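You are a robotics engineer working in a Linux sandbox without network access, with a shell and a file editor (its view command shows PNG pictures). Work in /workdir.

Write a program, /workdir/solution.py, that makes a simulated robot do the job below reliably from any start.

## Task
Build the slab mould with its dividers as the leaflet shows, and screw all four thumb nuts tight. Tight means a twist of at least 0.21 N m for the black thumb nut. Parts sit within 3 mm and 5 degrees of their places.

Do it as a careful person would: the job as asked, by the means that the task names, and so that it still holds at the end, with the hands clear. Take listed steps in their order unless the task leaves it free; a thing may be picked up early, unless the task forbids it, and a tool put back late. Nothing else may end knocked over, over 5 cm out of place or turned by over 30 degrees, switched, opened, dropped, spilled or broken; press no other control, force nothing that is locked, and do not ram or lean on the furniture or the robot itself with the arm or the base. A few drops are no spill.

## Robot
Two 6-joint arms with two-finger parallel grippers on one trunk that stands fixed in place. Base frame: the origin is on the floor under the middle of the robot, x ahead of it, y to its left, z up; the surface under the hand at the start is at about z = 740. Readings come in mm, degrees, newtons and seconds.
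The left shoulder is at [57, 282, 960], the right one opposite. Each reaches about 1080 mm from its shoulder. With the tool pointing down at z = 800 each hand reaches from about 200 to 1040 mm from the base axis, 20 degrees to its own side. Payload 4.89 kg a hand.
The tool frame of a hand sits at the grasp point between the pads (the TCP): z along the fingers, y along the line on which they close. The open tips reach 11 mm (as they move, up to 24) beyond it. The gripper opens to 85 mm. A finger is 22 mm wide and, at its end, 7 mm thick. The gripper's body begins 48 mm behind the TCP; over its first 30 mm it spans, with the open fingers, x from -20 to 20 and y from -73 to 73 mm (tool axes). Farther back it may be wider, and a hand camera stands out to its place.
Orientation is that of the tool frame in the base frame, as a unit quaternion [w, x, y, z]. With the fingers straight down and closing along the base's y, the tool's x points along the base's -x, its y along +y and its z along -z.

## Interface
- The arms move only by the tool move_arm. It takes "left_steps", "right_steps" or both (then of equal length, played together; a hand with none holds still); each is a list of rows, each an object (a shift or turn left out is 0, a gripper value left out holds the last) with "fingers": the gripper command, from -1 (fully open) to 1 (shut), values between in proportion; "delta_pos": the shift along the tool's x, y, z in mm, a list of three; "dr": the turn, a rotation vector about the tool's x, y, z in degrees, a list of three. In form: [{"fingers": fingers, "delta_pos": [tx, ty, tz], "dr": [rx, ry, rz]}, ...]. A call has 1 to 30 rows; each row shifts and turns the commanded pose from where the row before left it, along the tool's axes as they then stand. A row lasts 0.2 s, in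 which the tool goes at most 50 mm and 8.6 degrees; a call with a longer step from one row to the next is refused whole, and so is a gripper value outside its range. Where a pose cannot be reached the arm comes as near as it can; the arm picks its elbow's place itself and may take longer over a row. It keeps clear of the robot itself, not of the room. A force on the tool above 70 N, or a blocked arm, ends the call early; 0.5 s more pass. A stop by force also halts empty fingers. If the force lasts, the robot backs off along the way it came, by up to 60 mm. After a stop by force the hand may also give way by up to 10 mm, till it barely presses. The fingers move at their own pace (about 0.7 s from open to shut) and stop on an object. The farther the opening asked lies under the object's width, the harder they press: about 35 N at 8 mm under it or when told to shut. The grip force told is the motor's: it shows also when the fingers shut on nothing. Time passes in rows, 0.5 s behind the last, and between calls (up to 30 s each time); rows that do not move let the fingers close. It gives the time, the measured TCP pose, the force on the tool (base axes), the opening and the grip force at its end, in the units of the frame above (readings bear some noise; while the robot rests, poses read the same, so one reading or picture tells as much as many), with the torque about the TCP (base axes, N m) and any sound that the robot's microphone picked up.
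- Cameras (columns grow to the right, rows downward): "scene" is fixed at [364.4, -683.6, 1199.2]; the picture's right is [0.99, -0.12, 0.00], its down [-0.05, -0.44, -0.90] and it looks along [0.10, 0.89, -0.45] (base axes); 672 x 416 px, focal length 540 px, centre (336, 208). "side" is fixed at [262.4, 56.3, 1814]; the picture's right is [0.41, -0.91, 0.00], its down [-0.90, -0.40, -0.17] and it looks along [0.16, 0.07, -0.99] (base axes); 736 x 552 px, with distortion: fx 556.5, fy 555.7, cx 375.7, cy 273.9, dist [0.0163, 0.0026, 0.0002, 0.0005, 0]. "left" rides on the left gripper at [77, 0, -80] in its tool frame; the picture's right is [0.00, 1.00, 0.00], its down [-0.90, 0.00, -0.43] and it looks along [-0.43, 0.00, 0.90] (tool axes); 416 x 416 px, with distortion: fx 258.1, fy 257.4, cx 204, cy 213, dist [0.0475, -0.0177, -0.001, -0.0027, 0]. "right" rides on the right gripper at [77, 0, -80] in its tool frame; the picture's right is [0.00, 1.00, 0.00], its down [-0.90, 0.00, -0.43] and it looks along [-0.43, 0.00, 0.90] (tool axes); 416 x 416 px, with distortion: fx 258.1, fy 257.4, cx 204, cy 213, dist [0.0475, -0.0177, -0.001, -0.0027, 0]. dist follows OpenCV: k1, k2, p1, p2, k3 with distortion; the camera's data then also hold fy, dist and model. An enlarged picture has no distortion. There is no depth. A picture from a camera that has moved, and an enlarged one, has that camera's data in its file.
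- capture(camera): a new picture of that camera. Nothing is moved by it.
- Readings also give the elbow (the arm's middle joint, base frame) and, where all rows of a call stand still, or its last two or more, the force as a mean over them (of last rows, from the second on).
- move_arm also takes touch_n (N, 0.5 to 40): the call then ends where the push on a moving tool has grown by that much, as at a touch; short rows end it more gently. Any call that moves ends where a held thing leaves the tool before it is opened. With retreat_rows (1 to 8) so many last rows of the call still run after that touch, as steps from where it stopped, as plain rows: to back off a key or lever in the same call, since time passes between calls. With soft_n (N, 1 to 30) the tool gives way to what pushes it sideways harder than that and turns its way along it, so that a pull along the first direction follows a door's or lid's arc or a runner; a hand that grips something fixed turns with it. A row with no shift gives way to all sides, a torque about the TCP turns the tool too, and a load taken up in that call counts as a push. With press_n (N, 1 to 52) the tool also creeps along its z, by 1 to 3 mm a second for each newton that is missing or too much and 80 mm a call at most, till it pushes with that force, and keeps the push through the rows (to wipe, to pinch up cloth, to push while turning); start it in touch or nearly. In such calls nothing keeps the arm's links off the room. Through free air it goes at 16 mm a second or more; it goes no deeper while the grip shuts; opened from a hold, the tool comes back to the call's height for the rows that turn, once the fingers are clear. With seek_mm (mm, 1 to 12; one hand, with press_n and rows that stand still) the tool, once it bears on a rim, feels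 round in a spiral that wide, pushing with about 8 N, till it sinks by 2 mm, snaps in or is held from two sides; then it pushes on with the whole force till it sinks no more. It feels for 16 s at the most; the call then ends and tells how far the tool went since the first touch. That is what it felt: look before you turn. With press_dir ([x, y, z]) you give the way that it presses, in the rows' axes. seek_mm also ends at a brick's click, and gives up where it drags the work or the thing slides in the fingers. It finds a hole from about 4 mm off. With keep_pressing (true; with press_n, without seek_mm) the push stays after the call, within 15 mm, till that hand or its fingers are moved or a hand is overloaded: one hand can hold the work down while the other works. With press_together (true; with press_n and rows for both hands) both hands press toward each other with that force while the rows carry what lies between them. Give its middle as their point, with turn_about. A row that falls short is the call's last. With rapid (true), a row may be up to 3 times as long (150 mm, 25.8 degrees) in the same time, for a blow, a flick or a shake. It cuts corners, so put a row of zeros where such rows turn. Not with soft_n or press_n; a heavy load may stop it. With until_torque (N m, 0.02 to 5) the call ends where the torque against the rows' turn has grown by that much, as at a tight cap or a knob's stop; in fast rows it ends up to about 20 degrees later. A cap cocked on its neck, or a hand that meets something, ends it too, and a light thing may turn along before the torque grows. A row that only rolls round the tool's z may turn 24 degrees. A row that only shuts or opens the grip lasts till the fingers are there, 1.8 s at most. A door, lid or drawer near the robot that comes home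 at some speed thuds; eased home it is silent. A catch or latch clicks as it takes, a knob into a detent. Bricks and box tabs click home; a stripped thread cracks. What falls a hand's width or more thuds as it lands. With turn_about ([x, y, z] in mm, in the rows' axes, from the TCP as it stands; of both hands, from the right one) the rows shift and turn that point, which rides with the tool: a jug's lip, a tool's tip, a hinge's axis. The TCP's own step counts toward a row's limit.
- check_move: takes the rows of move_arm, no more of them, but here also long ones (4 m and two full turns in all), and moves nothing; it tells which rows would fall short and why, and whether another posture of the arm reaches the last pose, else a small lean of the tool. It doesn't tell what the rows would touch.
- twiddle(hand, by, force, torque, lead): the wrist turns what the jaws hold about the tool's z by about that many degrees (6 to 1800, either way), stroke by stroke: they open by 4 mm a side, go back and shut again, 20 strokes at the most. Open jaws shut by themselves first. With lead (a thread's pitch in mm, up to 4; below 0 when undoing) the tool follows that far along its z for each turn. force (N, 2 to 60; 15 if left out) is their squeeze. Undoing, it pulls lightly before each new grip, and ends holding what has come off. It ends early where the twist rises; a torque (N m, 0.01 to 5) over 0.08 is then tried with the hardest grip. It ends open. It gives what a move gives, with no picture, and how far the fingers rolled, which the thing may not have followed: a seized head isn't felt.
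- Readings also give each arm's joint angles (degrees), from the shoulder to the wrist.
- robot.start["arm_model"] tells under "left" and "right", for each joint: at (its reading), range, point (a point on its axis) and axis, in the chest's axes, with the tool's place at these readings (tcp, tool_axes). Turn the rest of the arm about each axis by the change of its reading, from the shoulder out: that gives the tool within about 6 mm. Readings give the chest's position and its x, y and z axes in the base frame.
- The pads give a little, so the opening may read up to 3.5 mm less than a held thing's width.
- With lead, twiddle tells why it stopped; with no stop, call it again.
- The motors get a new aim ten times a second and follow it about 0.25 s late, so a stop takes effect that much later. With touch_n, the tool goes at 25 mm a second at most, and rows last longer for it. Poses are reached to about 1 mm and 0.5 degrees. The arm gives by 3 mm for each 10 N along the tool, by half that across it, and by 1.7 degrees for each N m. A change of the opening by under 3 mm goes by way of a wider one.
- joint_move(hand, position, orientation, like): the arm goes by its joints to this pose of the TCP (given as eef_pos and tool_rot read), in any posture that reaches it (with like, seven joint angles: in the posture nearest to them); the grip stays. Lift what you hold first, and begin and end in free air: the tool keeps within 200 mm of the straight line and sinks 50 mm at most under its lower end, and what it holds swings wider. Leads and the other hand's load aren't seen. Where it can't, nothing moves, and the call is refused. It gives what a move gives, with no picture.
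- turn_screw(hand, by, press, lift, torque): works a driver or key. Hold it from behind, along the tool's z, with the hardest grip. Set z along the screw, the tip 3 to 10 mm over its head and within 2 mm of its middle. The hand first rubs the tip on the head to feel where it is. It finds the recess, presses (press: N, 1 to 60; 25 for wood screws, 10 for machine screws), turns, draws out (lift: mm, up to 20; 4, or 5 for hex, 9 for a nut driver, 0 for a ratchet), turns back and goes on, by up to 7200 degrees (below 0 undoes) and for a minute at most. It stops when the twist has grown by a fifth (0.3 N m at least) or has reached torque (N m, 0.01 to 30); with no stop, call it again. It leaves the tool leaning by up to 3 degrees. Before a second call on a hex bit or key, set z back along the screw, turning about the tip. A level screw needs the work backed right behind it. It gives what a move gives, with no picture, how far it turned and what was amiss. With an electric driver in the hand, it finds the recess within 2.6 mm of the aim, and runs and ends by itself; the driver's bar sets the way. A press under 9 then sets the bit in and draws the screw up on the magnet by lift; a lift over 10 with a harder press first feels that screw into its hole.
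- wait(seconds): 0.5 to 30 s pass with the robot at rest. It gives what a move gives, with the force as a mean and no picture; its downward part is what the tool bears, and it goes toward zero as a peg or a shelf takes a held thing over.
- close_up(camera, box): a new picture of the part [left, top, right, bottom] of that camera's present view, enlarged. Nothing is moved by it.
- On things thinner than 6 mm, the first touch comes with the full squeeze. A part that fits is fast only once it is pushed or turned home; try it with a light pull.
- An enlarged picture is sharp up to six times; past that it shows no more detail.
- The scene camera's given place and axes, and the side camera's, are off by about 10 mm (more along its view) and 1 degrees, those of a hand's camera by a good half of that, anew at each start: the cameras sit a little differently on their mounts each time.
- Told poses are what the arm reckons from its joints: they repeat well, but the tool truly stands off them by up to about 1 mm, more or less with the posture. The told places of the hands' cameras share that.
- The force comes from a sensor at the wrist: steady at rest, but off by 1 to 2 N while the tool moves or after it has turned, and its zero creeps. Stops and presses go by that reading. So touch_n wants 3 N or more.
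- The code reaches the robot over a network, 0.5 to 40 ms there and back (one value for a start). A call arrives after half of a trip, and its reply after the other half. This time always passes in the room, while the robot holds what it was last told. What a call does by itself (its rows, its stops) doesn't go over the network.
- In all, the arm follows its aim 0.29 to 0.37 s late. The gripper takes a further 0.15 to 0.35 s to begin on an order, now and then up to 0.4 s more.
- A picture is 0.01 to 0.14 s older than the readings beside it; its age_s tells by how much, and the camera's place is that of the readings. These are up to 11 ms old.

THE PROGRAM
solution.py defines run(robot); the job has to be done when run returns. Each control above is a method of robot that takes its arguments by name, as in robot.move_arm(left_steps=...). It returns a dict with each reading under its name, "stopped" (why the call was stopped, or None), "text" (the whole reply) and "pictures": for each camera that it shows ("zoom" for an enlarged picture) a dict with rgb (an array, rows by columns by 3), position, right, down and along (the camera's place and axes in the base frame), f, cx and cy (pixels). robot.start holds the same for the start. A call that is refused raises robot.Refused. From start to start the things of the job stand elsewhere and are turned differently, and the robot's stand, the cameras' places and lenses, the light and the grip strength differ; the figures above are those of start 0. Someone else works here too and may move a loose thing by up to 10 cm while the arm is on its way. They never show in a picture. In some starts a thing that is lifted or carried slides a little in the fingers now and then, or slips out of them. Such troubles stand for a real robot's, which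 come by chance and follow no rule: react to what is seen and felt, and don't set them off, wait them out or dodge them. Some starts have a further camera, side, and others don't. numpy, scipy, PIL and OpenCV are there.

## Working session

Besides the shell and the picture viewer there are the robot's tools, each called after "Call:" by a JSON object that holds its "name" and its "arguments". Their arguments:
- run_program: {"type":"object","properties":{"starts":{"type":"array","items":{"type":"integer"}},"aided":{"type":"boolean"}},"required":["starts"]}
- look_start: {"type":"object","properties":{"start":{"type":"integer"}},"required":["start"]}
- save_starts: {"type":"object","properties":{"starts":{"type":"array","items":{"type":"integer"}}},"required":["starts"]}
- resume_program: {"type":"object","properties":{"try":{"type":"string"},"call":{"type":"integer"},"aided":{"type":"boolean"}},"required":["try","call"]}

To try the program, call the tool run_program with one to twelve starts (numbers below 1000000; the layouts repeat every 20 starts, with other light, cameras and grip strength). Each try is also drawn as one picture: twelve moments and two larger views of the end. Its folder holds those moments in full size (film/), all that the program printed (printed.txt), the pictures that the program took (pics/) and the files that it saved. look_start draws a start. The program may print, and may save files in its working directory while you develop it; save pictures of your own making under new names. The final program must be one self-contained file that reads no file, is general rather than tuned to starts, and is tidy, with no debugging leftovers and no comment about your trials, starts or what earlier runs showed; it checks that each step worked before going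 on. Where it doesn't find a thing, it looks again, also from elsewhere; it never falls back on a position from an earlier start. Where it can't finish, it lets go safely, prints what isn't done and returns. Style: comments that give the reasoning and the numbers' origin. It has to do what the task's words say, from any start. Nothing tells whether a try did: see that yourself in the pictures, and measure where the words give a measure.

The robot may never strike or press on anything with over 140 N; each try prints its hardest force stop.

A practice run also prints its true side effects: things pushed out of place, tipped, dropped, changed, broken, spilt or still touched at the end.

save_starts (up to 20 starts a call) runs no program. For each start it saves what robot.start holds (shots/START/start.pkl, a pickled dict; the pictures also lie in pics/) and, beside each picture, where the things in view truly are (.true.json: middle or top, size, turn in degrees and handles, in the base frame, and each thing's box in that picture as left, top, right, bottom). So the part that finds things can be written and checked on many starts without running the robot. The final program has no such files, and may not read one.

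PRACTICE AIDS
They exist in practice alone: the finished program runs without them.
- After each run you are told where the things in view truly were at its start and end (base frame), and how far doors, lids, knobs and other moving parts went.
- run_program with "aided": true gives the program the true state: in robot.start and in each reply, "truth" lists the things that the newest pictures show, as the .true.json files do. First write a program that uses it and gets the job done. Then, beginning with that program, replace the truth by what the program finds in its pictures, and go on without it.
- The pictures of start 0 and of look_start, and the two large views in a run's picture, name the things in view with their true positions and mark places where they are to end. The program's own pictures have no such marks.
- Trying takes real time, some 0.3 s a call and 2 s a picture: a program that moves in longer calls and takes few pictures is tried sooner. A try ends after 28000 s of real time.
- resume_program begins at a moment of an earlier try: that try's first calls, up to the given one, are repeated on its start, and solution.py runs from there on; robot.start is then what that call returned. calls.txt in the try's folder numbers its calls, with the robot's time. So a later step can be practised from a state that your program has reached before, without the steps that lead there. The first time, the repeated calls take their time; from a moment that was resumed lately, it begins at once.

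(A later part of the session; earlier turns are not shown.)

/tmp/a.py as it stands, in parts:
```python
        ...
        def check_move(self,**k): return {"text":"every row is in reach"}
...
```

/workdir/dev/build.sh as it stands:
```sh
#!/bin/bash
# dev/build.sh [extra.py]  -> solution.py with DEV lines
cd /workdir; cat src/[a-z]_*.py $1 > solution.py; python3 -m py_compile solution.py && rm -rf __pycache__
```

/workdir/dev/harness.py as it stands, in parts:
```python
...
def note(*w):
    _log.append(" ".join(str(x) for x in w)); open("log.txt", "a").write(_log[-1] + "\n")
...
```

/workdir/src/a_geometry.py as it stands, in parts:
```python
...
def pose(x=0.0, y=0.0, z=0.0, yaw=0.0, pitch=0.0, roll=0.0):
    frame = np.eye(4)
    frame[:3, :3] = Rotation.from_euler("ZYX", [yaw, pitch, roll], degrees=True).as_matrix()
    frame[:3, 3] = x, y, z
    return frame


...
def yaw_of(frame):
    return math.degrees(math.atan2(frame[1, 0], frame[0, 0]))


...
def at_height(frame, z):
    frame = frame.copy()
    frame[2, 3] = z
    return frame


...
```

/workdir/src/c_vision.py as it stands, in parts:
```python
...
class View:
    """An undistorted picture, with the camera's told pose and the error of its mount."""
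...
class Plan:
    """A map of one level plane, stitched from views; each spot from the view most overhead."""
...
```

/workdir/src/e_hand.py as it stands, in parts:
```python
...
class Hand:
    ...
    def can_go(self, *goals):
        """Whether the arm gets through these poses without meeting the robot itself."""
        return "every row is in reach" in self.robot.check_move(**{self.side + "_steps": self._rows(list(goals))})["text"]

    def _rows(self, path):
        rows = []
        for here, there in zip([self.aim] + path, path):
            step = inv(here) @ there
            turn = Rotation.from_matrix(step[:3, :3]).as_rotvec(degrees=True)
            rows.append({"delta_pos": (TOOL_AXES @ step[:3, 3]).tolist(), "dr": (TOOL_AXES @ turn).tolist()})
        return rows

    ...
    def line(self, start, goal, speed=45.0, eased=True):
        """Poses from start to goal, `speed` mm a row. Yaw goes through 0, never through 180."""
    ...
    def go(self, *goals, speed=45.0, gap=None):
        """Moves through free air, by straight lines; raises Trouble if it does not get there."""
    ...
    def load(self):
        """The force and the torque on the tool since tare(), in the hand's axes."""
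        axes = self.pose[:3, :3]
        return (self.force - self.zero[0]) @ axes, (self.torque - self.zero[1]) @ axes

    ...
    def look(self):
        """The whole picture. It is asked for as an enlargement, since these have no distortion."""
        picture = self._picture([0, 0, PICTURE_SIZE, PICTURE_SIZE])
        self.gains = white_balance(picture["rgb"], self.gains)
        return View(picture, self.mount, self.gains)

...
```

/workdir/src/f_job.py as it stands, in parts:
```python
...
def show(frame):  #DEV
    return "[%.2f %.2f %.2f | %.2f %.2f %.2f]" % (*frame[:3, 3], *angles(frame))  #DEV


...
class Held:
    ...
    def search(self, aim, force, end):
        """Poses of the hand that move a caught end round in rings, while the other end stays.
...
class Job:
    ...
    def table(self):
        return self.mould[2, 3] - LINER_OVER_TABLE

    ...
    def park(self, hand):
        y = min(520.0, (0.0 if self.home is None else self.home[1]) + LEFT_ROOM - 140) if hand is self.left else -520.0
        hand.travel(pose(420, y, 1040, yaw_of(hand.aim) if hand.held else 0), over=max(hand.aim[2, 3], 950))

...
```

View /workdir/runs/020_start1/film.png

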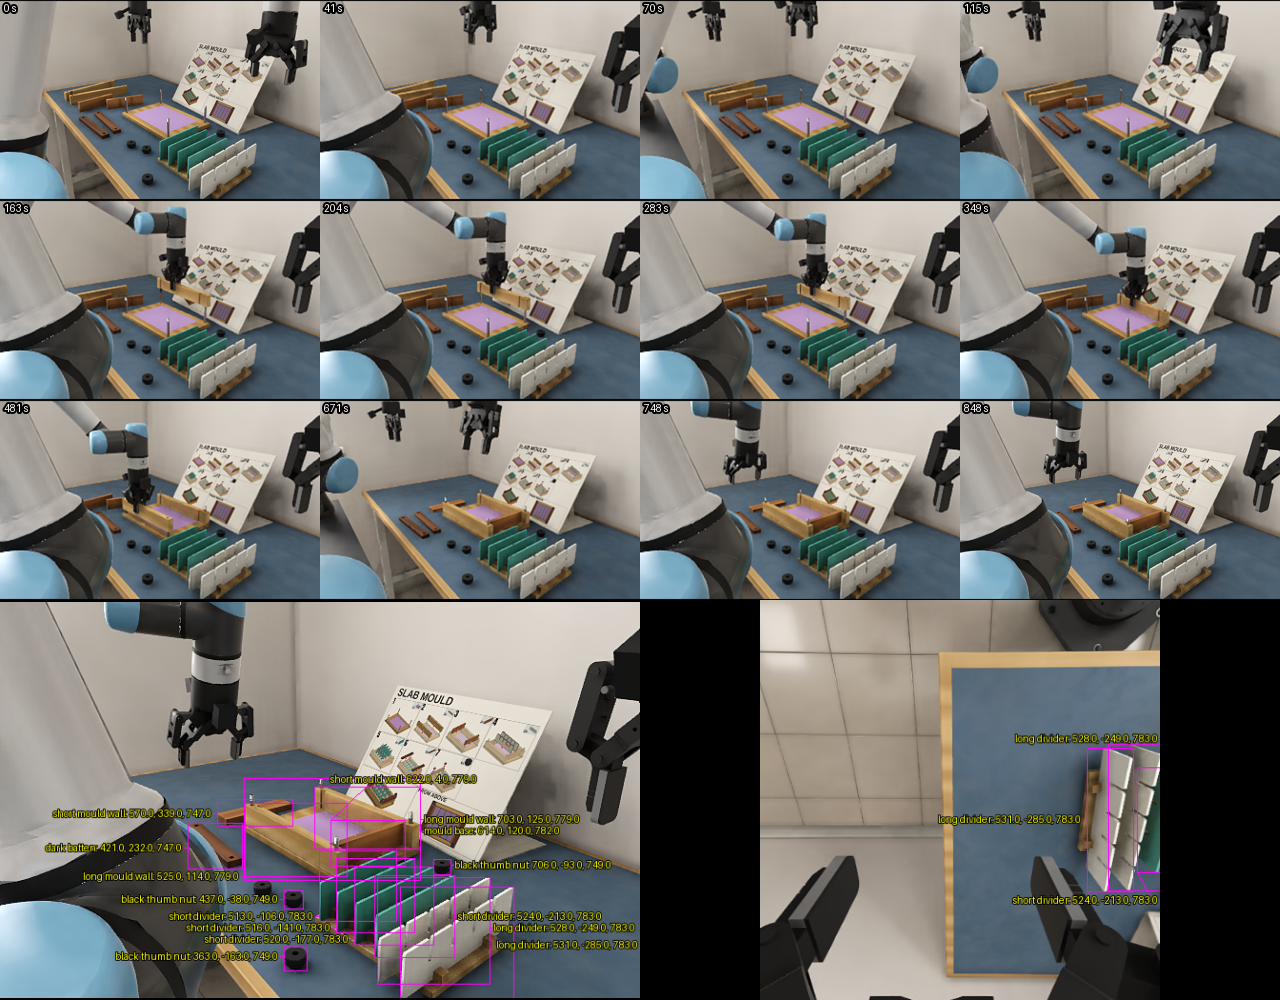

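```bash
cd /workdir && grep -E 'sight|TRUE|^==|in hand|search|seated|placed|failure' runs/020_start1/log.txt | head -60 | cut -c1-130; echo; grep -E 'sight|TRUE|^==|in hand|seated|placed|failure' runs/020_start3/log.txt | sed -n '38,140p' | cut -c1-130
```

```text
== far long wall left t 127.0 grip [35.50 -0.00 -8.00 | 180.00 0.00 0.00]
  sight [0.99 -0.31 -0.00 | -0.09 0.00 0.00] 1.00 1.00 g -0.13  gap 28.1
  sight [0.88 0.05 0.00 | 0.00 0.00 0.00] 1.00 1.00 g -0.05  gap 20.0
  in hand [34.83 -0.05 7.35 | 180.00 0.08 0.00]
  TRUE in hand [ 35.1  -0.3 -15.1   0. ] zext 46.0 call 157
  sight [-0.03 -0.01 -0.00 | 0.00 0.00 0.00] 1.00 1.00 g -0.07  gap 20.0
!!TRUE slid [ 35.3   0.3 -19.4   5. ] zext 69.0 call 161
  sight [-1.79 0.13 0.00 | -0.00 0.00 -0.00] 0.72 0.81 g 0.00  gap 20.0
  search 0
  search -1
  search 0
!!TRUE slid [ 34.6   0.4 -13.6   3. ] zext 61.0 call 261
  sight [2.58 -0.13 -0.00 | 0.00 0.00 0.00] 0.36 0.97 g -0.58  gap 20.0
  sight [2.63 -0.13 0.00 | -0.00 0.00 0.00] 0.36 0.91 g -0.59  gap 20.0
  search -1
  seated True [1.39 0.12 0.89 | 0.00 0.33 -0.07]
  placed [-0.52 -0.39 -1.20 | 0.06 0.00 0.00] 0.92 1.00
== near long wall left t 361.4 grip [-35.50 0.00 -8.00 | 0.00 0.00 0.00]
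  sight [-1.13 0.34 0.00 | -0.05 0.00 0.00] 1.00 1.00 g -0.11  gap 28.4
  sight [-0.79 -0.32 -0.00 | 0.00 0.00 0.00] 1.00 1.00 g -0.00  gap 20.0
  in hand [34.80 -0.32 7.51 | 0.00 0.15 0.00]
  TRUE in hand [ 35.3   0.3 -14.7   0. ] zext 45.0 call 316
  sight [-0.01 0.08 0.00 | 0.00 0.00 -0.00] 1.00 1.00 g -0.04  gap 20.0
!!TRUE slid [ 35.6   0.3 -18.7   4. ] zext 67.0 call 321
  sight [2.60 -0.00 0.00 | -0.00 0.00 0.00] 0.88 0.91 g 0.09  gap 20.0
  search 1
  search 1
  search 0
  seated True [2.31 -0.57 0.19 | -0.32 0.56 0.09]
  placed [0.11 -0.17 -0.64 | -0.15 0.00 0.00] 0.92 0.99
== right short wall left t 509.2 grip [4.50 0.00 -8.00 | 0.00 0.00 0.00]
  sight [-0.26 0.48 0.00 | 0.00 0.00 0.00] 1.00 0.99 g -0.04 far -0.46 gap 23.2
  sight [-0.47 -0.19 -0.00 | -0.00 0.00 0.00] 1.00 0.94 g 0.00 far -0.25 gap 14.8
  in hand [-4.52 -0.19 8.81 | 0.00 0.39 0.00]
  TRUE in hand [ -5.2  -0.  -13.8   1. ] zext 47.0 call 413
  sight [-0.29 0.26 0.00 | 0.00 0.00 -0.00] 1.00 0.92 g -0.29 far -0.02 gap 14.8
  sight [0.17 -0.22 0.00 | -0.00 0.00 -0.00] 1.00 0.99 g -0.10 far 0.50 gap 14.8
  seated True [0.50 -0.27 -0.34 | 0.09 -0.08 0.10]
  placed [0.65 -0.05 -2.05 | 0.04 0.00 0.00] 1.00 1.00
== left short wall left t 565.6 grip [-4.50 0.00 -8.00 | 180.00 0.00 0.00]
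  sight [0.55 -0.04 -0.00 | -0.07 0.00 0.00] 1.00 1.00 g -0.08 far 0.35 gap 22.8
  sight [0.84 0.26 0.00 | -0.00 0.00 0.00] 1.00 1.00 g -0.03 far -0.62 gap 14.8
  in hand [-6.08 -0.26 7.51 | 180.00 0.16 0.00]
!! failure: the left arm was stopped on its way: stopped in row 9 (left hand): the held thing left the tool; the commanded pose is
!!TRUE new place short mould wall [570.0, 339.0, 747.0] yaw 94.0 tilt 90 call 454 t 584.0
!! failure: no loose short wall is to be seen
!! failure: no loose short wall is to be seen
!! failure: no loose short wall is to be seen
!! failure: no loose short wall is to be seen
!! failure: no loose short wall is to be seen
    self.count_failure(trouble)
  File "solution.py", line 1334, in count_failure

  sight [-0.27 -0.17 -0.00 | 0.27 0.00 0.00] 1.00 0.96 g 0.00  gap 11.5
  sight [-0.26 -0.74 0.00 | -0.00 0.00 -0.00] 1.00 0.98 g -0.00  gap 3.8
  in hand [28.31 0.74 4.54 | 180.00 -0.11 0.00]
  TRUE in hand [ 28.    1.  -28.8   0. ] zext 62.0 call 337
  sight [0.02 0.14 0.00 | -0.00 0.00 -0.00] 1.00 0.96 g -0.00  gap 3.8
!!TRUE slid [ 27.3  -0.8 -32.6   4. ] zext 78.0 call 343
  sight [-1.45 0.45 0.00 | 0.00 0.00 -0.00] 1.00 0.87 g 0.00  gap 3.8
!!TRUE slid [ 26.1  -0.4 -35.6  12. ] zext 108.0 call 391
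  sight [1.51 0.45 -0.00 | 0.00 0.00 0.00] 0.25 0.71 g -0.00  gap 3.8
  sight [3.64 0.59 0.00 | -0.00 0.00 0.00] 1.00 0.71 g -0.00  gap 3.8
  sight [-2.91 -0.16 0.00 | 0.00 0.00 -0.00] 0.50 0.67 g 0.00  gap 3.8
  sight [2.44 -0.05 0.00 | 0.00 0.00 -0.00] 1.00 0.51 g 0.00  gap 3.8
  sight [-2.75 -0.00 0.00 | -0.00 0.00 0.00] 0.50 0.71 g 0.00  gap 3.8
  sight [2.45 -0.13 -0.00 | 0.00 0.00 0.00] 1.00 0.51 g -0.00  gap 3.8
  sight [-0.73 0.05 0.00 | -0.00 0.00 -0.00] 0.50 0.71 g 0.01  gap 3.8
!! failure: the far long divider does not go in
  sight [-0.06 -0.02 0.00 | -0.00 0.00 -0.00] 0.50 0.67 g 0.00  gap 3.8
== far long divider right t 730.6 grip [27.90 -0.00 -4.00 | 180.00 0.00 0.00]
  sight [-0.14 -0.14 0.00 | -0.04 0.00 0.00] 1.00 0.96 g -0.00  gap 11.5
  sight [-0.36 -0.17 0.00 | 0.00 0.00 -0.00] 1.00 0.96 g -0.00  gap 3.8
  in hand [27.89 0.17 3.96 | -180.00 0.30 0.00]
  TRUE in hand [ 26.9   0.7 -29.    0. ] zext 62.0 call 578
  sight [0.01 -0.17 -0.00 | 0.00 0.00 0.00] 1.00 0.98 g -0.00  gap 3.8
!!TRUE slid [ 27.3  -0.8 -34.3   4. ] zext 78.0 call 582
  sight [-1.60 0.15 0.00 | 0.00 0.00 0.00] 1.00 0.91 g -0.00  gap 3.8
!!TRUE slid [ 24.8   0.1 -36.9  12. ] zext 108.0 call 661
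  sight [1.91 0.31 -0.00 | -0.00 0.00 -0.00] 0.50 0.71 g 0.00  gap 3.8
  sight [1.71 -0.11 0.00 | 0.00 0.00 0.00] 1.00 0.51 g 0.00  gap 3.8
  sight [-2.49 0.18 -0.00 | 0.00 0.00 -0.00] 0.38 0.60 g 0.00  gap 3.8
  sight [-0.63 0.08 -0.00 | 0.00 0.00 -0.00] 1.00 0.51 g -0.00  gap 3.8
  sight [-1.64 -0.18 0.00 | 0.00 0.00 0.00] 0.50 0.67 g 0.00  gap 3.8
  sight [1.32 0.64 -0.00 | 0.00 0.00 0.00] 1.00 0.53 g -0.00  gap 3.8
  sight [-2.26 -0.46 0.00 | 0.00 0.00 -0.00] 0.38 0.67 g 0.00  gap 3.8
!! failure: the far long divider does not go in
  sight [-2.32 -0.42 0.00 | 0.00 0.00 0.00] 0.38 0.62 g 0.00  gap 3.8
== far long divider right t 1116.5 grip [27.90 -0.00 -4.00 | 180.00 0.00 0.00]
  sight [-0.34 -0.11 0.00 | 0.00 0.00 0.00] 1.00 0.98 g -0.00  gap 11.5
  sight [-0.44 -0.52 -0.00 | 0.00 0.00 0.00] 1.00 0.96 g -0.00  gap 3.8
  in hand [28.10 0.52 4.50 | -180.00 0.13 0.00]
  TRUE in hand [ 27.5   0.5 -28.6   0. ] zext 62.0 call 851
  sight [0.00 0.00 0.00 | -0.00 0.00 0.00] 1.00 0.98 g -0.00  gap 3.8
  sight [0.04 0.09 0.00 | 0.00 0.00 0.00] 1.00 0.98 g -0.00  gap 3.8
  seated True [0.23 -0.40 0.51 | -0.05 -0.05 -0.07]
  placed [-0.02 0.72 -2.11 | -0.01 0.00 0.00] 1.00 1.00
== near long divider right t 1183.3 grip [27.90 -0.00 -4.00 | 180.00 0.00 0.00]
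  sight [0.01 -0.17 -0.00 | 0.17 0.00 -0.00] 1.00 0.98 g -0.00  gap 11.5
  sight [-0.22 -0.70 0.00 | 0.00 0.00 -0.00] 1.00 0.98 g -0.00  gap 3.8
  in hand [28.38 0.70 4.15 | 180.00 0.15 0.00]
  TRUE in hand [ 27.4   0.4 -29.3   0. ] zext 62.0 call 895
  sight [0.04 0.11 0.00 | -0.00 0.00 -0.00] 1.00 0.95 g -0.00  gap 3.8
  sight [-0.26 0.25 0.00 | -0.00 0.00 -0.00] 1.00 0.98 g -0.00  gap 3.8
  seated True [-0.34 0.43 0.65 | 0.11 0.02 0.02]
  placed [0.69 -0.55 -2.13 | -0.02 0.00 0.00] 1.00 1.00
== short divider 1 right t 1240.7 grip [-5.10 0.00 -4.00 | 180.00 0.00 0.00]
  sight [-0.74 -0.17 -0.00 | 0.02 0.00 0.00] 1.00 1.00 g -0.00  gap 11.5
  sight [-0.47 -0.52 0.00 | 0.00 0.00 -0.00] 1.00 1.00 g -0.00  gap 3.8
  in hand [-4.86 0.52 3.84 | 180.00 0.02 0.00]
  TRUE in hand [ -5.2  -0.1 -29.9   0. ] zext 62.0 call 935
  sight [-0.02 0.01 -0.00 | -0.00 0.00 0.00] 1.00 1.00 g -0.00  gap 3.8
!!TRUE slid [ -5.9   0.3 -32.7   1. ] zext 63.0 call 939
  sight [-0.23 -0.28 0.00 | -0.00 0.00 0.00] 1.00 1.00 g -0.00  gap 3.8
  seated True [0.64 -0.11 4.12 | -0.09 0.18 0.25]
  placed [0.43 0.56 -2.72 | -0.11 0.00 0.00] 1.00 1.00
== short divider 2 right t 1309.7 grip [-5.10 0.00 -4.00 | 180.00 0.00 0.00]
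  sight [-0.30 -0.37 0.00 | 0.09 0.00 0.00] 1.00 1.00 g -0.00  gap 11.5
  sight [-0.64 -0.64 -0.00 | 0.00 0.00 -0.00] 1.00 1.00 g -0.00  gap 3.8
  in hand [-4.68 0.64 4.14 | 180.00 0.45 0.00]
  TRUE in hand [ -5.5   0.4 -29.4   0. ] zext 62.0 call 986
  sight [-0.05 0.10 0.00 | 0.00 0.00 0.00] 1.00 1.00 g 0.00  gap 3.8
!!TRUE slid [ -5.2   0.1 -32.    1. ] zext 65.0 call 991
  sight [-0.30 -0.19 0.00 | -0.00 0.00 -0.00] 1.00 1.00 g -0.00  gap 3.8
  seated True [-0.26 -0.07 3.14 | 0.01 0.23 0.06]
  placed [0.85 0.80 -2.72 | 0.02 0.00 0.00] 1.00 1.00
== short divider 3 right t 1384.2 grip [-5.10 0.00 -4.00 | 180.00 0.00 0.00]
  sight [-0.66 -0.29 0.00 | 0.03 0.00 -0.00] 1.00 1.00 g 0.00  gap 11.5
  sight [-0.55 -0.41 0.00 | 0.00 0.00 -0.00] 1.00 1.00 g 0.00  gap 3.8
  in hand [-4.82 0.41 3.52 | -180.00 0.14 0.00]
  TRUE in hand [ -5.2  -0.1 -29.8   0. ] zext 62.0 call 1042
  sight [-0.00 -0.09 -0.00 | -0.00 0.00 0.00] 1.00 1.00 g 0.00  gap 3.8
  sight [0.08 0.01 -0.00 | -0.00 0.00 0.00] 1.00 1.00 g 0.00  gap 3.8
  seated True [-0.24 0.38 0.60 | -0.14 -0.04 0.12]
  placed [0.63 -0.18 -3.02 | -0.10 0.00 0.00] 1.00 1.00
== short divider 4 right t 1453.7 grip [-5.10 0.00 -4.00 | 180.00 0.00 0.00]
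  sight [-0.57 -0.11 -0.00 | 0.01 0.00 0.00] 1.00 1.00 g -0.00  gap 12.2
  sight [-0.37 -0.44 0.00 | 0.00 0.00 0.00] 1.00 1.00 g 0.00  gap 3.8
  in hand [-5.09 0.44 3.42 | -180.00 -0.02 0.00]
  TRUE in hand [ -6.1  -0.  -30.2   0. ] zext 62.0 call 1092
  sight [-0.03 -0.06 -0.00 | 0.00 0.00 -0.00] 1.00 1.00 g 0.00  gap 3.8
  sight [0.13 -0.02 -0.00 | -0.00 0.00 -0.00] 1.00 1.00 g 0.00  gap 3.8
  seated True [0.20 0.76 3.40 | 0.13 0.25 0.02]
  placed [0.38 -0.48 -2.79 | 0.12 0.00 0.00] 1.00 1.00
== right batten right t 1526.0 grip [6.40 -0.00 13.00 | 180.00 0.00 0.00]
  sight [0.32 -0.36 0.00 | 0.07 0.00 0.00] 0.97 1.00 g -0.24  gap 35.8
  sight [-0.07 -0.53 -0.00 | -0.00 0.00 -0.00] 0.97 1.00 g -0.26  gap 28.2
  in hand [6.90 0.53 -13.60 | 180.00 -0.02 0.00]
!! failure: the right arm was stopped on its way: stopped in row 3 (right hand): the held thing left the tool; the commanded pose 
== right batten right t 1545.6 grip [6.40 -0.00 13.00 | 180.00 0.00 0.00]
  sight [0.11 -0.62 0.00 | 0.14 0.00 0.00] 0.97 1.00 g -0.18  gap 35.8
  sight [-0.05 -0.17 -0.00 | 0.00 0.00 -0.00] 0.97 1.00 g -0.25  gap 28.2
  in hand [5.99 0.17 -12.99 | -180.00 0.15 0.00]
  TRUE in hand [  6.3  -0.2 -22.5   0. ] zext 15.0 call 1163
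  sight [-0.30 0.17 0.00 | -0.00 0.00 -0.00] 0.81 0.97 g -0.48  gap 28.2
  sight [0.27 -0.21 0.00 | -0.00 0.00 0.00] 0.89 0.98 g -0.21  gap 28.2
```

```bash
cd /workdir && echo '#### 9'; grep -v '^  File\|^    \|^  down' runs/020_start9/log.txt | grep -E -A14 'guesses thumb|== far right thumb' | cut -c1-200 | head -60;  grep -v '^  File\|^    \|^  down' runs/020_start9/log.txt | tail -32 | head -12| cut -c1-200; echo '#### 8'; grep -v '^  File\|^    \|^  down' runs/020_start8/log.txt | sed -n '/== near right thumb/,$p' | cut -c1-160 | head -40
```

```text
#### 9
guesses thumb nut [(1.0, 314.0, -164.0), (1.0, 316.0, -370.0), (1.0, 372.0, -124.0), (0.97, 426.0, -234.0)]
missed by [-1.00 -1.64 0.83 | 0.00 -0.11 -0.11]
inspect thumb nut [372.00 -124.00 758.12 | 0.00 0.00 0.00] -> [371.50 -123.00 758.12 | 0.00 0.00 0.00]
  fits [371.72 -123.30 758.12 | 0.00 0.00 0.00] along 1.00 across 1.00 g -0.01
== far left thumb nut left t 952.9 grip [0.00 0.00 12.00 | 0.00 0.00 0.00]
  sight [0.11 0.51 -0.00 | -0.00 0.00 0.00] 0.90 0.73 g -0.02  gap 37.7
  align 0 0.20
  sight [0.19 -0.06 0.00 | -0.00 0.00 -0.00] 0.85 0.98 g -0.01  gap 28.8
  in hand [-0.03 -0.06 -12.28 | 0.00 -0.23 0.00]
  TRUE in hand [  0.2   0.2 -21.3   0. ] zext 18.0 call 725
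  sight [0.19 -0.00 0.00 | -0.00 0.00 0.00] 0.90 0.98 g -0.01  gap 28.8
   stud score 0.84 contrast 0.97 spread 3.5
  guide off [0.49 0.15 0.  ]
  sight [0.18 0.02 0.00 | 0.00 0.00 0.00] 0.92 0.96 g -0.00  gap 28.8
  align 2 0.37
--
== far right thumb nut right t 1355.2 grip [0.00 0.00 12.00 | 0.00 0.00 0.00]
  sight [-0.44 0.83 0.00 | -0.00 0.00 0.00] 0.83 0.81 g -0.04 far -1.34 gap 37.7
  align 4 0.51
  sight [-0.74 0.00 0.00 | 0.00 0.00 0.00] 0.85 1.00 g -0.09 far 0.19 gap 29.3
  in hand [0.14 0.00 -11.58 | 0.00 0.11 0.00]
  TRUE in hand [  0.1   0.2 -21.6   0. ] zext 18.0 call 800
  sight [-0.72 -0.01 0.00 | 0.00 0.00 0.00] 0.83 1.00 g -0.08 far 0.18 gap 29.3
   stud score 0.82 contrast 0.95 spread 3.9
  guide off [-0.1  -0.01  0.  ]
  sight [-0.71 0.04 0.00 | -0.00 0.00 -0.00] 0.96 0.96 g -0.09 far 0.17 gap 29.3
  align 2 0.34
stopped: stopped in row 8 (right hand): the force on the tool changed by as much as was asked; the commanded pose now lies on the row's line, as far along as the tool got
  nut down True [-0.09 0.64 7.60 | 0.06 0.11 0.00]
  twiddled 1120.0 False [0.20 0.67 4.10 | 140.54 0.12 0.16] gap 43.9
  twiddled 1014.0 True [0.07 0.96 1.60 | -74.90 0.46 0.27] gap 42.7
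#### saved at call 818 done 15 t 1546.4
inspect thumb nut [316.00 -370.00 759.22 | 0.00 0.00 0.00] -> [315.50 -369.00 759.22 | 0.00 0.00 0.00]
  fits [315.85 -369.65 759.22 | 0.00 0.00 0.00] along 1.00 across 1.00 g 0.01
!! failure: the right hand finds no way to take the thumb nut to its seat
#### saved at call 828 done 15 t 1551.4
inspect thumb nut [315.85 -369.65 759.22 | 0.00 0.00 0.00] -> [315.35 -370.15 759.22 | 0.00 0.00 0.00]
  fits [315.79 -369.63 759.22 | 0.00 0.00 0.00] along 1.00 across 1.00 g 0.01
!! failure: the right hand finds no way to take the thumb nut to its seat
#### saved at call 838 done 15 t 1554.2
inspect thumb nut [315.79 -369.63 759.22 | 0.00 0.00 0.00] -> [316.79 -370.13 759.22 | 0.00 0.00 0.00]
  fits [315.78 -369.64 759.22 | 0.00 0.00 0.00] along 1.00 across 1.00 g 0.01
!! failure: the right hand finds no way to take the thumb nut to its seat
#### 8
== near right thumb nut left t 1568.5 grip [0.00 0.00 12.00 | 0.00 0.00 0.00]
  sight [0.20 0.64 -0.00 | -0.00 0.00 -0.00] 0.90 0.77 g -0.01  gap 37.4
  align 1 0.41
  sight [0.24 -0.29 -0.00 | 0.00 0.00 -0.00] 0.90 0.98 g -0.01  gap 29.2
  in hand [-0.13 -0.29 -12.75 | 0.00 0.11 0.00]
  TRUE in hand [  0.2  -0.2 -21.1   0. ] zext 18.0 call 858
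  sight [0.23 -0.01 -0.00 | 0.00 0.00 -0.00] 0.94 1.00 g -0.02  gap 29.2
   stud score 0.72 contrast 1.00 spread 7.6
  guide off [-1.87  0.63  0.  ]
  sight [0.24 -0.02 0.00 | 0.00 0.00 -0.00] 0.83 0.94 g -0.01  gap 29.2
  align 0 0.25
stopped: stopped in row 8 (left hand): the force on the tool changed by as much as was asked; the commanded pose now lies on the row's line, as far along as the
  nut down True [0.28 -0.49 7.50 | 0.06 0.12 0.16]
  twiddled 1180.0 False [0.43 0.03 5.30 | 80.07 0.25 0.08] gap 44.3
missed by [-0.07 1.09 0.90 | 58.78 0.42 0.10]
missed by [-2.49 2.28 1.00 | 58.38 0.21 -0.55]
  twiddled 880.0 False [0.23 -0.09 3.40 | 78.56 0.67 -0.21] gap 42.8
missed by [-0.48 1.15 3.25 | 58.89 0.21 -0.19]
missed by [-3.08 2.23 2.06 | 58.38 0.53 -0.66]
!! failure: the left arm cannot reach [421. -67. 846.]
#### saved at call 877 done 15 t 1737.8
missed by [66.51 60.02 -7.09 | 142.55 0.25 -1.41]
!! failure: the left arm cannot reach [ 349. -133.  891.]
#### saved at call 880 done 15 t 1741.9
missed by [-5.00 -569.29 -89.10 | 142.55 0.25 -1.41]
!! failure: the left arm cannot reach [ 420.  497. 1040.]
#### saved at call 882 done 15 t 1744.8
missed by [-6.00 -567.59 -88.30 | 142.55 0.25 -1.41]
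!! failure: the left arm cannot reach [ 420.  497. 1040.]
#### saved at call 884 done 15 t 1746.8
missed by [-7.30 -567.19 -88.50 | 142.55 0.25 -1.41]
!! failure: the left arm cannot reach [ 420.  497. 1040.]
#### saved at call 886 done 15 t 1748.7
missed by [-7.60 -565.69 -88.40 | 142.55 0.10 -2.21]
!! failure: the left arm cannot reach [ 420.  497. 1040.]
Traceback (most recent call last):
<run_path>.Trouble: the left arm cannot reach [ 420.  497. 1040.]

During handling of the above exception, another exception occurred:
```

View /workdir/runs/020_start8/film.png

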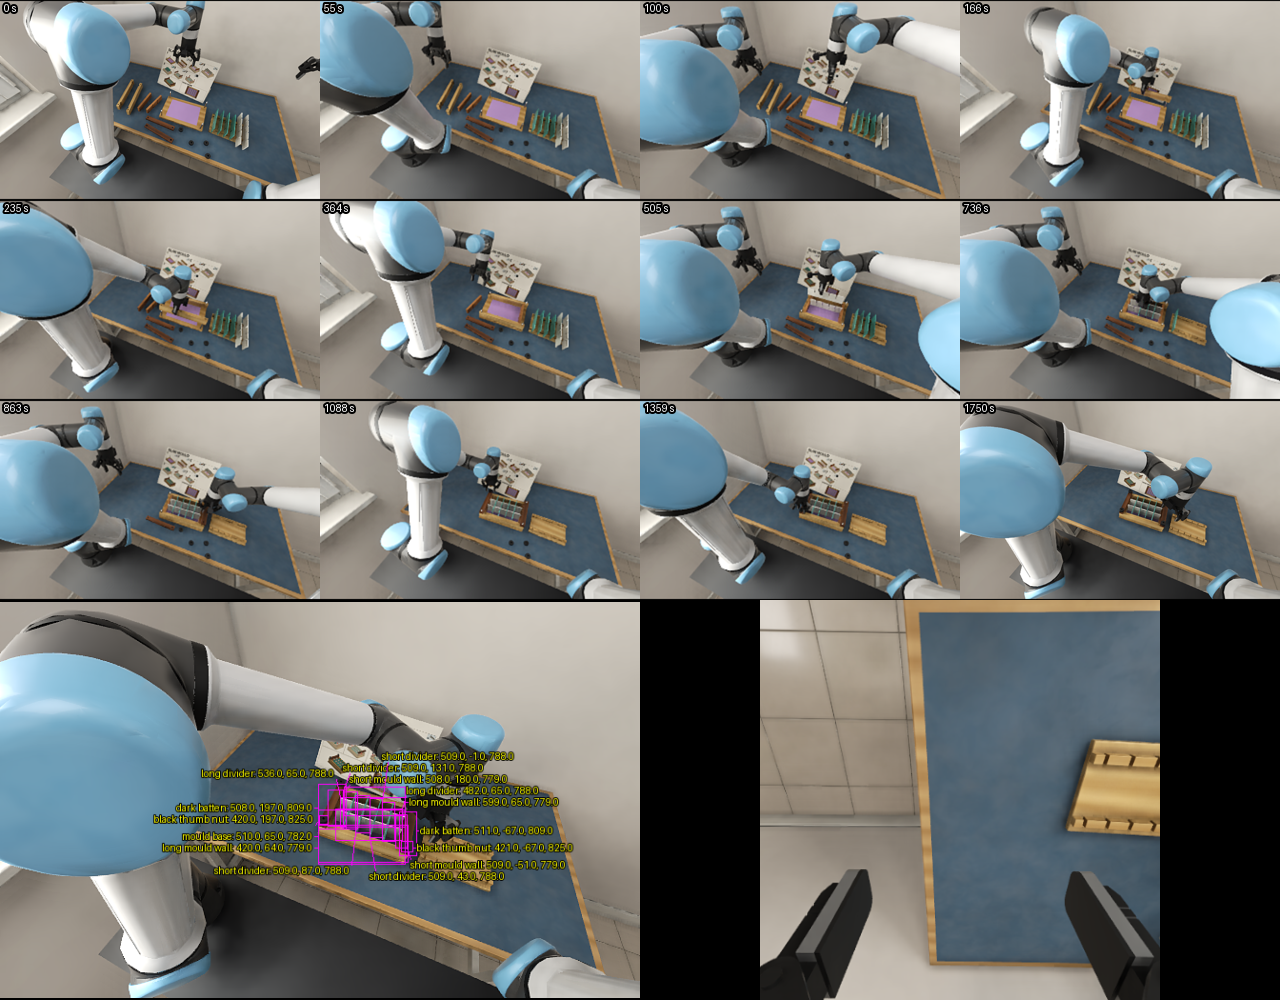

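```bash
cd /workdir && cat > dev/off_state.py <<'EOF'
import pickle, glob, sys, numpy as np
src = "".join(open(f).read() for f in sorted(glob.glob("/workdir/src/[a-z]_*.py")))
exec(src, globals())
def load_state(path):
    st = pickle.load(open(path, "rb"))
    views = []
    for d in st["overview"]:
        v = View.__new__(View); v.__dict__.update(d); v.rgb = v.rgb.astype(np.float32); views.append(v)
    return st, views
EOF
cat > /tmp/b.py <<'EOF'
exec(open('/workdir/dev/off_state.py').read())
from PIL import Image
ims=[]
for d in sorted(glob.glob('/workdir/runs/020_start*')):
    f=sorted(glob.glob(d+'/state_*.pkl'), key=lambda s:int(s.split('_')[-1][:-4]))[0]
    st,views=load_state(f)
    m=st['rest']['mould']; plan=Plan(views, m[2,3]-17, (100,-900),(1100,1000),2.0)
    t=plan.table(0); p=plan.points[t]
    print(d[-7:], np.round(m[:2,3]), round(yaw_of(m)), 'x',p[:,0].min(),p[:,0].max(),'y',p[:,1].min(),p[:,1].max(),' rel x',round(p[:,0].min()-m[0,3]),round(p[:,0].max()-m[0,3]),'y',round(p[:,1].min()-m[1,3]),round(p[:,1].max()-m[1,3]))
    ims.append(np.rot90(np.nan_to_num(plan.rgb).clip(0,255).astype(np.uint8))[:, ::-1])
im=np.vstack([np.hstack(ims[k:k+2]) for k in (0,2,4,6)])
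Image.fromarray(im).resize((im.shape[1]*2//3,im.shape[0]*2//3)).save('/workdir/view/a.png')
EOF
python3 /tmp/b.py
```

```text
_start1 [614. 119.] 94 x 320.0 976.0 y -518.0 798.0  rel x -294 362 y -637 679
start11 [561. 109.] 86 x 270.0 928.0 y -566.0 750.0  rel x -291 367 y -675 641
start15 [467.  32.] 85 x 220.0 876.0 y -618.0 698.0  rel x -247 409 y -650 666
_start3 [533.  98.] 100 x 270.0 926.0 y -568.0 748.0  rel x -263 393 y -666 650
_start4 [597.  69.] 87 x 320.0 976.0 y -620.0 698.0  rel x -277 379 y -689 629
_start5 [597. 136.] 84 x 318.0 976.0 y -518.0 798.0  rel x -279 379 y -654 662
_start8 [510.  65.] 90 x 268.0 924.0 y -570.0 746.0  rel x -242 414 y -635 681
_start9 [560. -22.] 91 x 268.0 926.0 y -670.0 648.0  rel x -292 366 y -648 670
```

View /workdir/view/a.png

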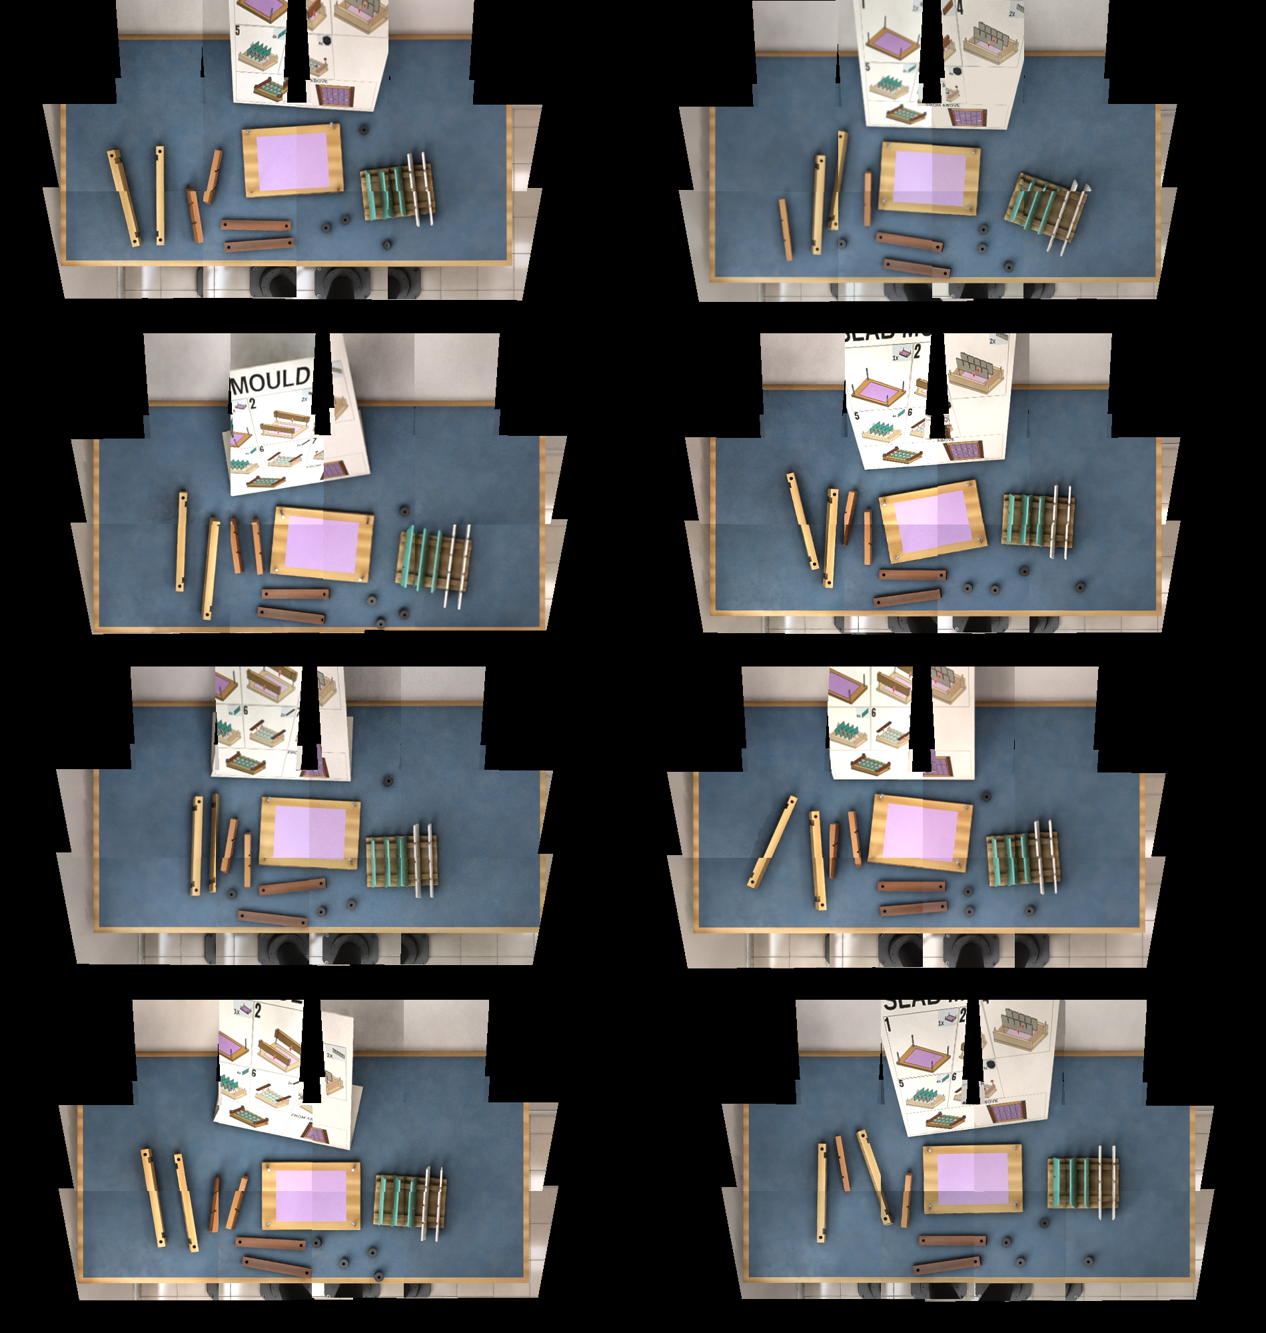

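```bash
cd /workdir && cat > dev/stats.py <<'EOF'
import glob,re,sys
import numpy as np
num=lambda s:[float(x) for x in re.findall(r'-?\d+\.?\d*(?:e-?\d+)?',s)]
for d in sorted(glob.glob('/workdir/runs/'+sys.argv[1])):
    print('##',d.split('/')[-1])
    blocks=re.split(r'\n== ',open(d+'/log.txt').read())[1:]
    for b in blocks:
        L=b.split('\n'); name=L[0].split(' t ')[0]
        if len(sys.argv)>2 and not re.search(sys.argv[2],name): continue
        if 'grip' not in L[0]: print('  ',name); continue
        s=[num(l) for l in L if l.startswith('  sight')]
        sign=-1 if abs(num(L[0].split('grip')[1])[3])>90 else 1
        seat=[num(l)[:4] for l in L if l.startswith('  seated')]
        pl=[num(l)[:4] for l in L if l.startswith('  placed')]
        downs=[l for l in L if l.startswith('  down')]
        if not seat and downs: seat=[num(downs[-1])[:4]]
        print('  %-28s t%5.0f'%(name,num(L[0].split(' t ')[1])[0]),'x:',' '.join('%5.2f'%(sign*k[0]) for k in s[:4]),'| n',len(downs),'srch',sum(l.startswith('  search') for l in L),'seat',seat[-1:] ,'placed',pl[-1:], 'SLID' if 'TRUE slid' in b else '', 'FAIL' if '!! fail' in b else '')
EOF
python3 dev/stats.py '020*' 'wall|long div|batten' | cut -c1-175
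```

```text
## 020_start1
  far long wall left           t  127 x: -0.99 -0.88  0.03  1.79 | n 96 srch 4 seat [[1.39, 0.12, 0.89, 0.0]] placed [[-0.52, -0.39, -1.2, 0.06]] SLID 
  near long wall left          t  361 x: -1.13 -0.79 -0.01  2.60 | n 53 srch 3 seat [[2.31, -0.57, 0.19, -0.32]] placed [[0.11, -0.17, -0.64, -0.15]] SLID 
  right short wall left        t  509 x: -0.26 -0.47 -0.29  0.17 | n 6 srch 0 seat [[0.5, -0.27, -0.34, 0.09]] placed [[0.65, -0.05, -2.05, 0.04]]  
  left short wall left         t  566 x: -0.55 -0.84 | n 0 srch 0 seat [] placed []  FAIL
## 020_start11
  far long wall left           t  125 x: -0.59 -0.59  0.02  0.43 | n 28 srch 2 seat [[-0.89, 0.29, -0.61, -0.02]] placed [[0.18, -0.29, -0.7, 0.12]]  
  near long wall left          t  225 x: -0.65 -0.39  0.05 -0.23 | n 11 srch 0 seat [[0.05, 0.44, -0.18, -0.06]] placed [[-0.87, -1.02, -0.94, 0.03]]  
  right short wall left        t  304 x: -0.85 -0.36 -0.07 -0.05 | n 11 srch 1 seat [[-0.68, -0.16, -0.66, -0.04]] placed [[0.13, 0.66, -2.44, 0.0]]  
## 020_start15
  far long wall left           t  120 x: -0.75 -0.66  0.07  0.04 | n 11 srch 0 seat [[0.37, 0.69, -0.22, 0.03]] placed [[-0.05, -0.13, -1.19, 0.03]]  
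  near long wall left          t  193 x: -0.68 -0.60 -0.05  0.31 | n 28 srch 2 seat [[-0.55, 0.44, 5.67, -0.06]] placed [[0.07, 0.25, -0.88, 0.02]]  
  left short wall left         t  291 x: -0.37 -0.56  0.03 -0.04 | n 10 srch 1 seat [[-0.82, -0.86, -0.34, -0.36]] placed [[0.53, 0.49, -3.36, -0.26]]  
## 020_start3
  far long wall left           t  127 x: -0.35 -0.09 -0.00  0.48 | n 14 srch 0 seat [[-0.68, -0.01, -0.42, -0.13]] placed [[-0.81, -0.01, -1.32, -0.2]]  
  near long wall left          t  211 x:  0.01 -0.11  0.04 -0.23 | n 11 srch 0 seat [[-0.07, 0.42, -0.69, -0.07]] placed [[0.48, -0.4, -0.77, -0.07]]  
  right short wall left        t  280 x:  0.24  0.17 -0.04 -0.18 | n 6 srch 0 seat [[-0.21, -0.09, -0.47, 0.11]] placed [[-0.21, 0.1, -2.31, -0.21]]  
  left short wall left         t  331 x:  0.19  0.39 -0.01 -0.20 | n 6 srch 0 seat [[-0.09, -0.15, -0.6, 0.1]] placed [[0.11, 0.15, -2.21, -0.15]]  
  far long divider right       t  386 x:  0.27  0.26 -0.02  1.45 | n 146 srch 6 seat [[-1.03, 1.68, 29.46, -0.34]] placed [] SLID FAIL
  far long divider right       t  731 x:  0.14  0.36 -0.01  1.60 | n 175 srch 6 seat [[-2.01, -1.91, 30.18, -0.26]] placed [] SLID FAIL
  far long divider right       t 1116 x:  0.34  0.44 -0.00 -0.04 | n 6 srch 0 seat [[0.23, -0.4, 0.51, -0.05]] placed [[-0.02, 0.72, -2.11, -0.01]]  
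  near long divider right      t 1183 x: -0.01  0.22 -0.04  0.26 | n 6 srch 0 seat [[-0.34, 0.43, 0.65, 0.11]] placed [[0.69, -0.55, -2.13, -0.02]]  
  right batten right           t 1526 x: -0.32  0.07 | n 0 srch 0 seat [] placed []  FAIL
  right batten right           t 1546 x: -0.11  0.05  0.30 -0.27 | n 98 srch 6 seat [[0.1, -0.64, 2.77, 0.13]] placed [[0.62, 0.47, -1.19, 0.11]] SLID 
  left batten left             t 1790 x:  0.22 -0.01 -0.07 -0.30 | n 14 srch 1 seat [[0.27, 0.24, -0.46, -0.21]] placed [[0.79, 0.05, -1.29, -0.31]]  
## 020_start4
  far long wall left           t  127 x: -0.65 -0.48 -0.00  0.44 | n 19 srch 1 seat [[-0.4, 0.37, -0.59, -0.05]] placed [[0.33, 0.46, -1.17, -0.09]]  
  near long wall left          t  214 x: -0.40 -0.38  0.02  0.01 | n 12 srch 1 seat [[-0.91, -0.34, -0.25, 0.09]] placed [[-0.56, -0.04, -0.74, 0.07]]  
  left short wall left         t  294 x: -0.22 -0.27  0.01  0.00 | n 6 srch 0 seat [[-0.03, -0.09, -0.58, 0.12]] placed [[-0.66, -0.29, -2.53, 0.02]]  
## 020_start5
  far long wall left           t  123 x: -0.99 -0.35  0.01  0.43 | n 13 srch 1 seat [[-0.38, -0.06, -0.41, 0.04]] placed [[0.24, 0.3, -1.15, 0.14]]  
  near long wall left          t  198 x: -0.29  0.02 -0.01  0.03 | n 12 srch 0 seat [[-0.34, 1.12, -0.51, 0.04]] placed [[0.73, 0.05, -1.03, 0.03]]  
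  left short wall left         t  284 x:  0.09 -0.07 -0.06 -0.02 | n 9 srch 1 seat [[0.55, 0.72, -0.34, -0.4]] placed [[-0.86, -0.19, -2.62, -0.52]]  
  right short wall left        t  371 x: -0.59 -0.19  0.26 -0.14 | n 7 srch 1 seat [[0.93, -0.23, -0.05, -0.15]] placed [[1.13, -0.33, -2.23, -0.08]]  
  far long divider right       t  447 x:  0.38  0.39 | n 0 srch 0 seat [] placed []  FAIL
  far long divider right       t  464 x:  0.80  0.28 -0.02  0.02 | n 7 srch 1 seat [[0.96, -0.71, 2.04, -0.03]] placed [[0.61, 0.27, -1.95, -0.07]]  
  near long divider right      t  522 x:  0.69  0.60 -0.01  0.07 | n 6 srch 0 seat [[-0.33, -0.39, 0.52, -0.11]] placed [[-0.87, 0.11, -2.11, 0.03]]  
  right batten left            t  882 x: -0.79 -0.21 -0.02 -0.00 | n 11 srch 0 seat [[-0.22, 0.29, -0.55, -0.06]] placed [[-0.48, 0.16, -1.04, -0.23]]  
  left batten left             t  951 x: -0.03  0.26  0.02 -0.46 | n 19 srch 1 seat [[0.05, 0.97, -0.57, 0.15]] placed [[0.37, 0.72, -1.3, 0.16]]  
## 020_start8
  far long wall left           t  127 x:  0.29  0.43 -0.03 -0.10 | n 11 srch 0 seat [[-0.27, -0.02, -0.65, -0.06]] placed [[-0.88, 0.16, -1.04, 0.1]]  
  near long wall left          t  199 x:  0.68  0.46 -0.08  0.04 | n 33 srch 1 seat [[0.16, 0.27, -0.66, 0.36]] placed [[0.86, -0.28, -0.73, 0.34]]  
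  right short wall left        t  305 x:  0.84  0.61 -0.23  0.22 | n 7 srch 1 seat [[1.09, 0.47, -0.42, 0.04]] placed [[0.34, 0.28, -2.15, 0.06]]  
  left short wall left         t  364 x:  0.52  0.41 -0.08 -0.11 | n 6 srch 0 seat [[-0.01, -0.06, -0.61, -0.08]] placed [[0.37, 0.78, -2.3, -0.01]]  
  far long divider right       t  420 x:  0.47  0.73 -0.01  0.18 | n 8 srch 0 seat [[0.48, 0.41, 0.69, -0.04]] placed [[-0.64, -0.03, -1.76, -0.04]]  
  near long divider right      t  480 x:  0.73  0.74 -0.03 -0.13 | n 6 srch 0 seat [[0.06, 0.11, 0.51, -0.03]] placed [[-0.84, 0.32, -2.11, -0.02]]  
  right batten right           t  815 x: -3.24 | n 0 srch 0 seat [] placed []  FAIL
  right batten right           t  828 x:  0.35  0.18 -0.12  0.19 | n 12 srch 1 seat [[1.17, -0.04, 0.19, -0.01]] placed [[0.2, -0.23, -1.19, -0.15]]  
  left batten right            t  913 x:  0.39  0.23  0.00 -0.07 | n 11 srch 0 seat [[-0.1, -0.1, 0.24, 0.1]] placed [[-0.16, -0.2, -2.2, -0.04]]  
## 020_start9
  far long wall left           t  124 x: -0.29 -0.30  0.00  0.03 | n 11 srch 0 seat [[-0.42, 0.36, -0.36, 0.09]] placed [[-0.31, -0.73, -0.9, 0.15]]  
  near long wall left          t  196 x:  0.07 -0.04 -0.04  0.35 | n 11 srch 0 seat [[0.06, -0.07, -0.19, -0.08]] placed [[1.18, 0.01, -0.68, 0.13]]  
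  right short wall left        t  279 x:  0.31  0.16 -0.18  0.18 | n 6 srch 0 seat [[-0.01, -0.03, -0.32, 0.05]] placed [[0.12, -0.36, -1.95, 0.0]]  
  left short wall left         t  333 x: -0.07 -0.00 -0.15  0.21 | n 6 srch 0 seat [[0.71, 0.2, -0.52, -0.11]] placed [[-0.63, -0.1, -1.68, -0.1]]  
  far long divider right       t  391 x:  0.08  0.33  0.03 -0.12 | n 6 srch 0 seat [[-0.08, 0.23, 0.9, 0.13]] placed [[0.75, 0.69, -1.9, 0.19]]  
  near long divider right      t  450 x:  0.44  0.27 -0.04  0.19 | n 6 srch 0 seat [[-0.45, 0.46, 0.56, -0.14]] placed [[-0.13, -0.09, -2.07, -0.11]]  
  right batten right           t  795 x: -0.97 -0.46 -0.14  0.14 | n 11 srch 0 seat [[0.3, 0.45, 0.61, 0.02]] placed [[0.04, 0.18, -1.35, 0.03]]  
  left batten right            t  864 x:  1.54  0.73 -0.07 -0.06 | n 16 srch 1 seat [[-0.37, 0.88, 0.27, 0.31]] placed [[-0.51, 0.35, -1.62, 0.27]]  
```

```bash
cd /workdir && cat > dev/x_zone.py <<'EOF'
job.park(job.left); job.park(job.right)
for hand in (job.right,):
    hand.go(pose(450,-300,900))
    for y in (-570,-520,-470,-420,-370,-320,-270,-220,-170):
        row=[]
        for x in (230,260,290,320,350):
            ok=""
            for yaw in (0,90,-90):
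                ok+="y" if hand.can_go(pose(x,y,885,yaw),pose(x,y,770,yaw)) else "-"
            for pitch in (15,30):
                ok+="p" if hand.can_go(pose(x,y,885,0,pitch),pose(x,y,770,0,pitch)) else "."
            row.append(ok)
        note(y,row)
    for p in (pose(316,-370,770),pose(260,-420,770),pose(230,-220,770)):
        note(robot.check_move(right_steps=hand._rows([at_height(p,885),p]))["text"])
    job.park(hand)
# hand-over poses
for y in (330,0,-260):
  for giver,taker in ((job.left,job.right),(job.right,job.left)):
    part=pose(450,y,940,0,0,-45*taker.outward)
    t=part@pose(0,0,-8)
    for dx in (-55,55):
        g=part@pose(dx,0,-22.5,0,0,90*taker.outward)@pose(0,0,16)
        job.park(taker)
        a=giver.can_go(pose(450,y,1000),g)
        if not a: note("giver no",y,giver.side,dx); continue
        giver.go(pose(450,y,1000),g,gap=45)
        path=taker.line(taker.aim,t@pose(0,0,110),400)[::3]+[t@pose(0,0,110),t@pose(0,0,50),t@pose(0,0,25),t]
        note(y,giver.side,dx,show(g),show(t),robot.check_move(**{taker.side+"_steps":taker._rows(path)})["text"][:400],len(path))
        if y==0 and giver is job.left:
            try:
                taker.go(t@pose(0,0,110),gap=40); taker.go(t,speed=15)
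                note("there",show(taker.pose),show(giver.pose),taker.force); robot.capture(camera="scene"); taker.look(); giver.look()
            except Trouble as e: note(e)
            taker.go(t@pose(0,0,110)); taker.go(at_height(pose(450,y+300*taker.outward),1050))
    giver.go(pose(450,y,1000)); job.park(giver)
EOF
echo '{"exec":"/workdir/dev/x_zone.py"}' > dev/cfg.json; dev/build.sh dev/harness.py
```

```text
(no output)
```

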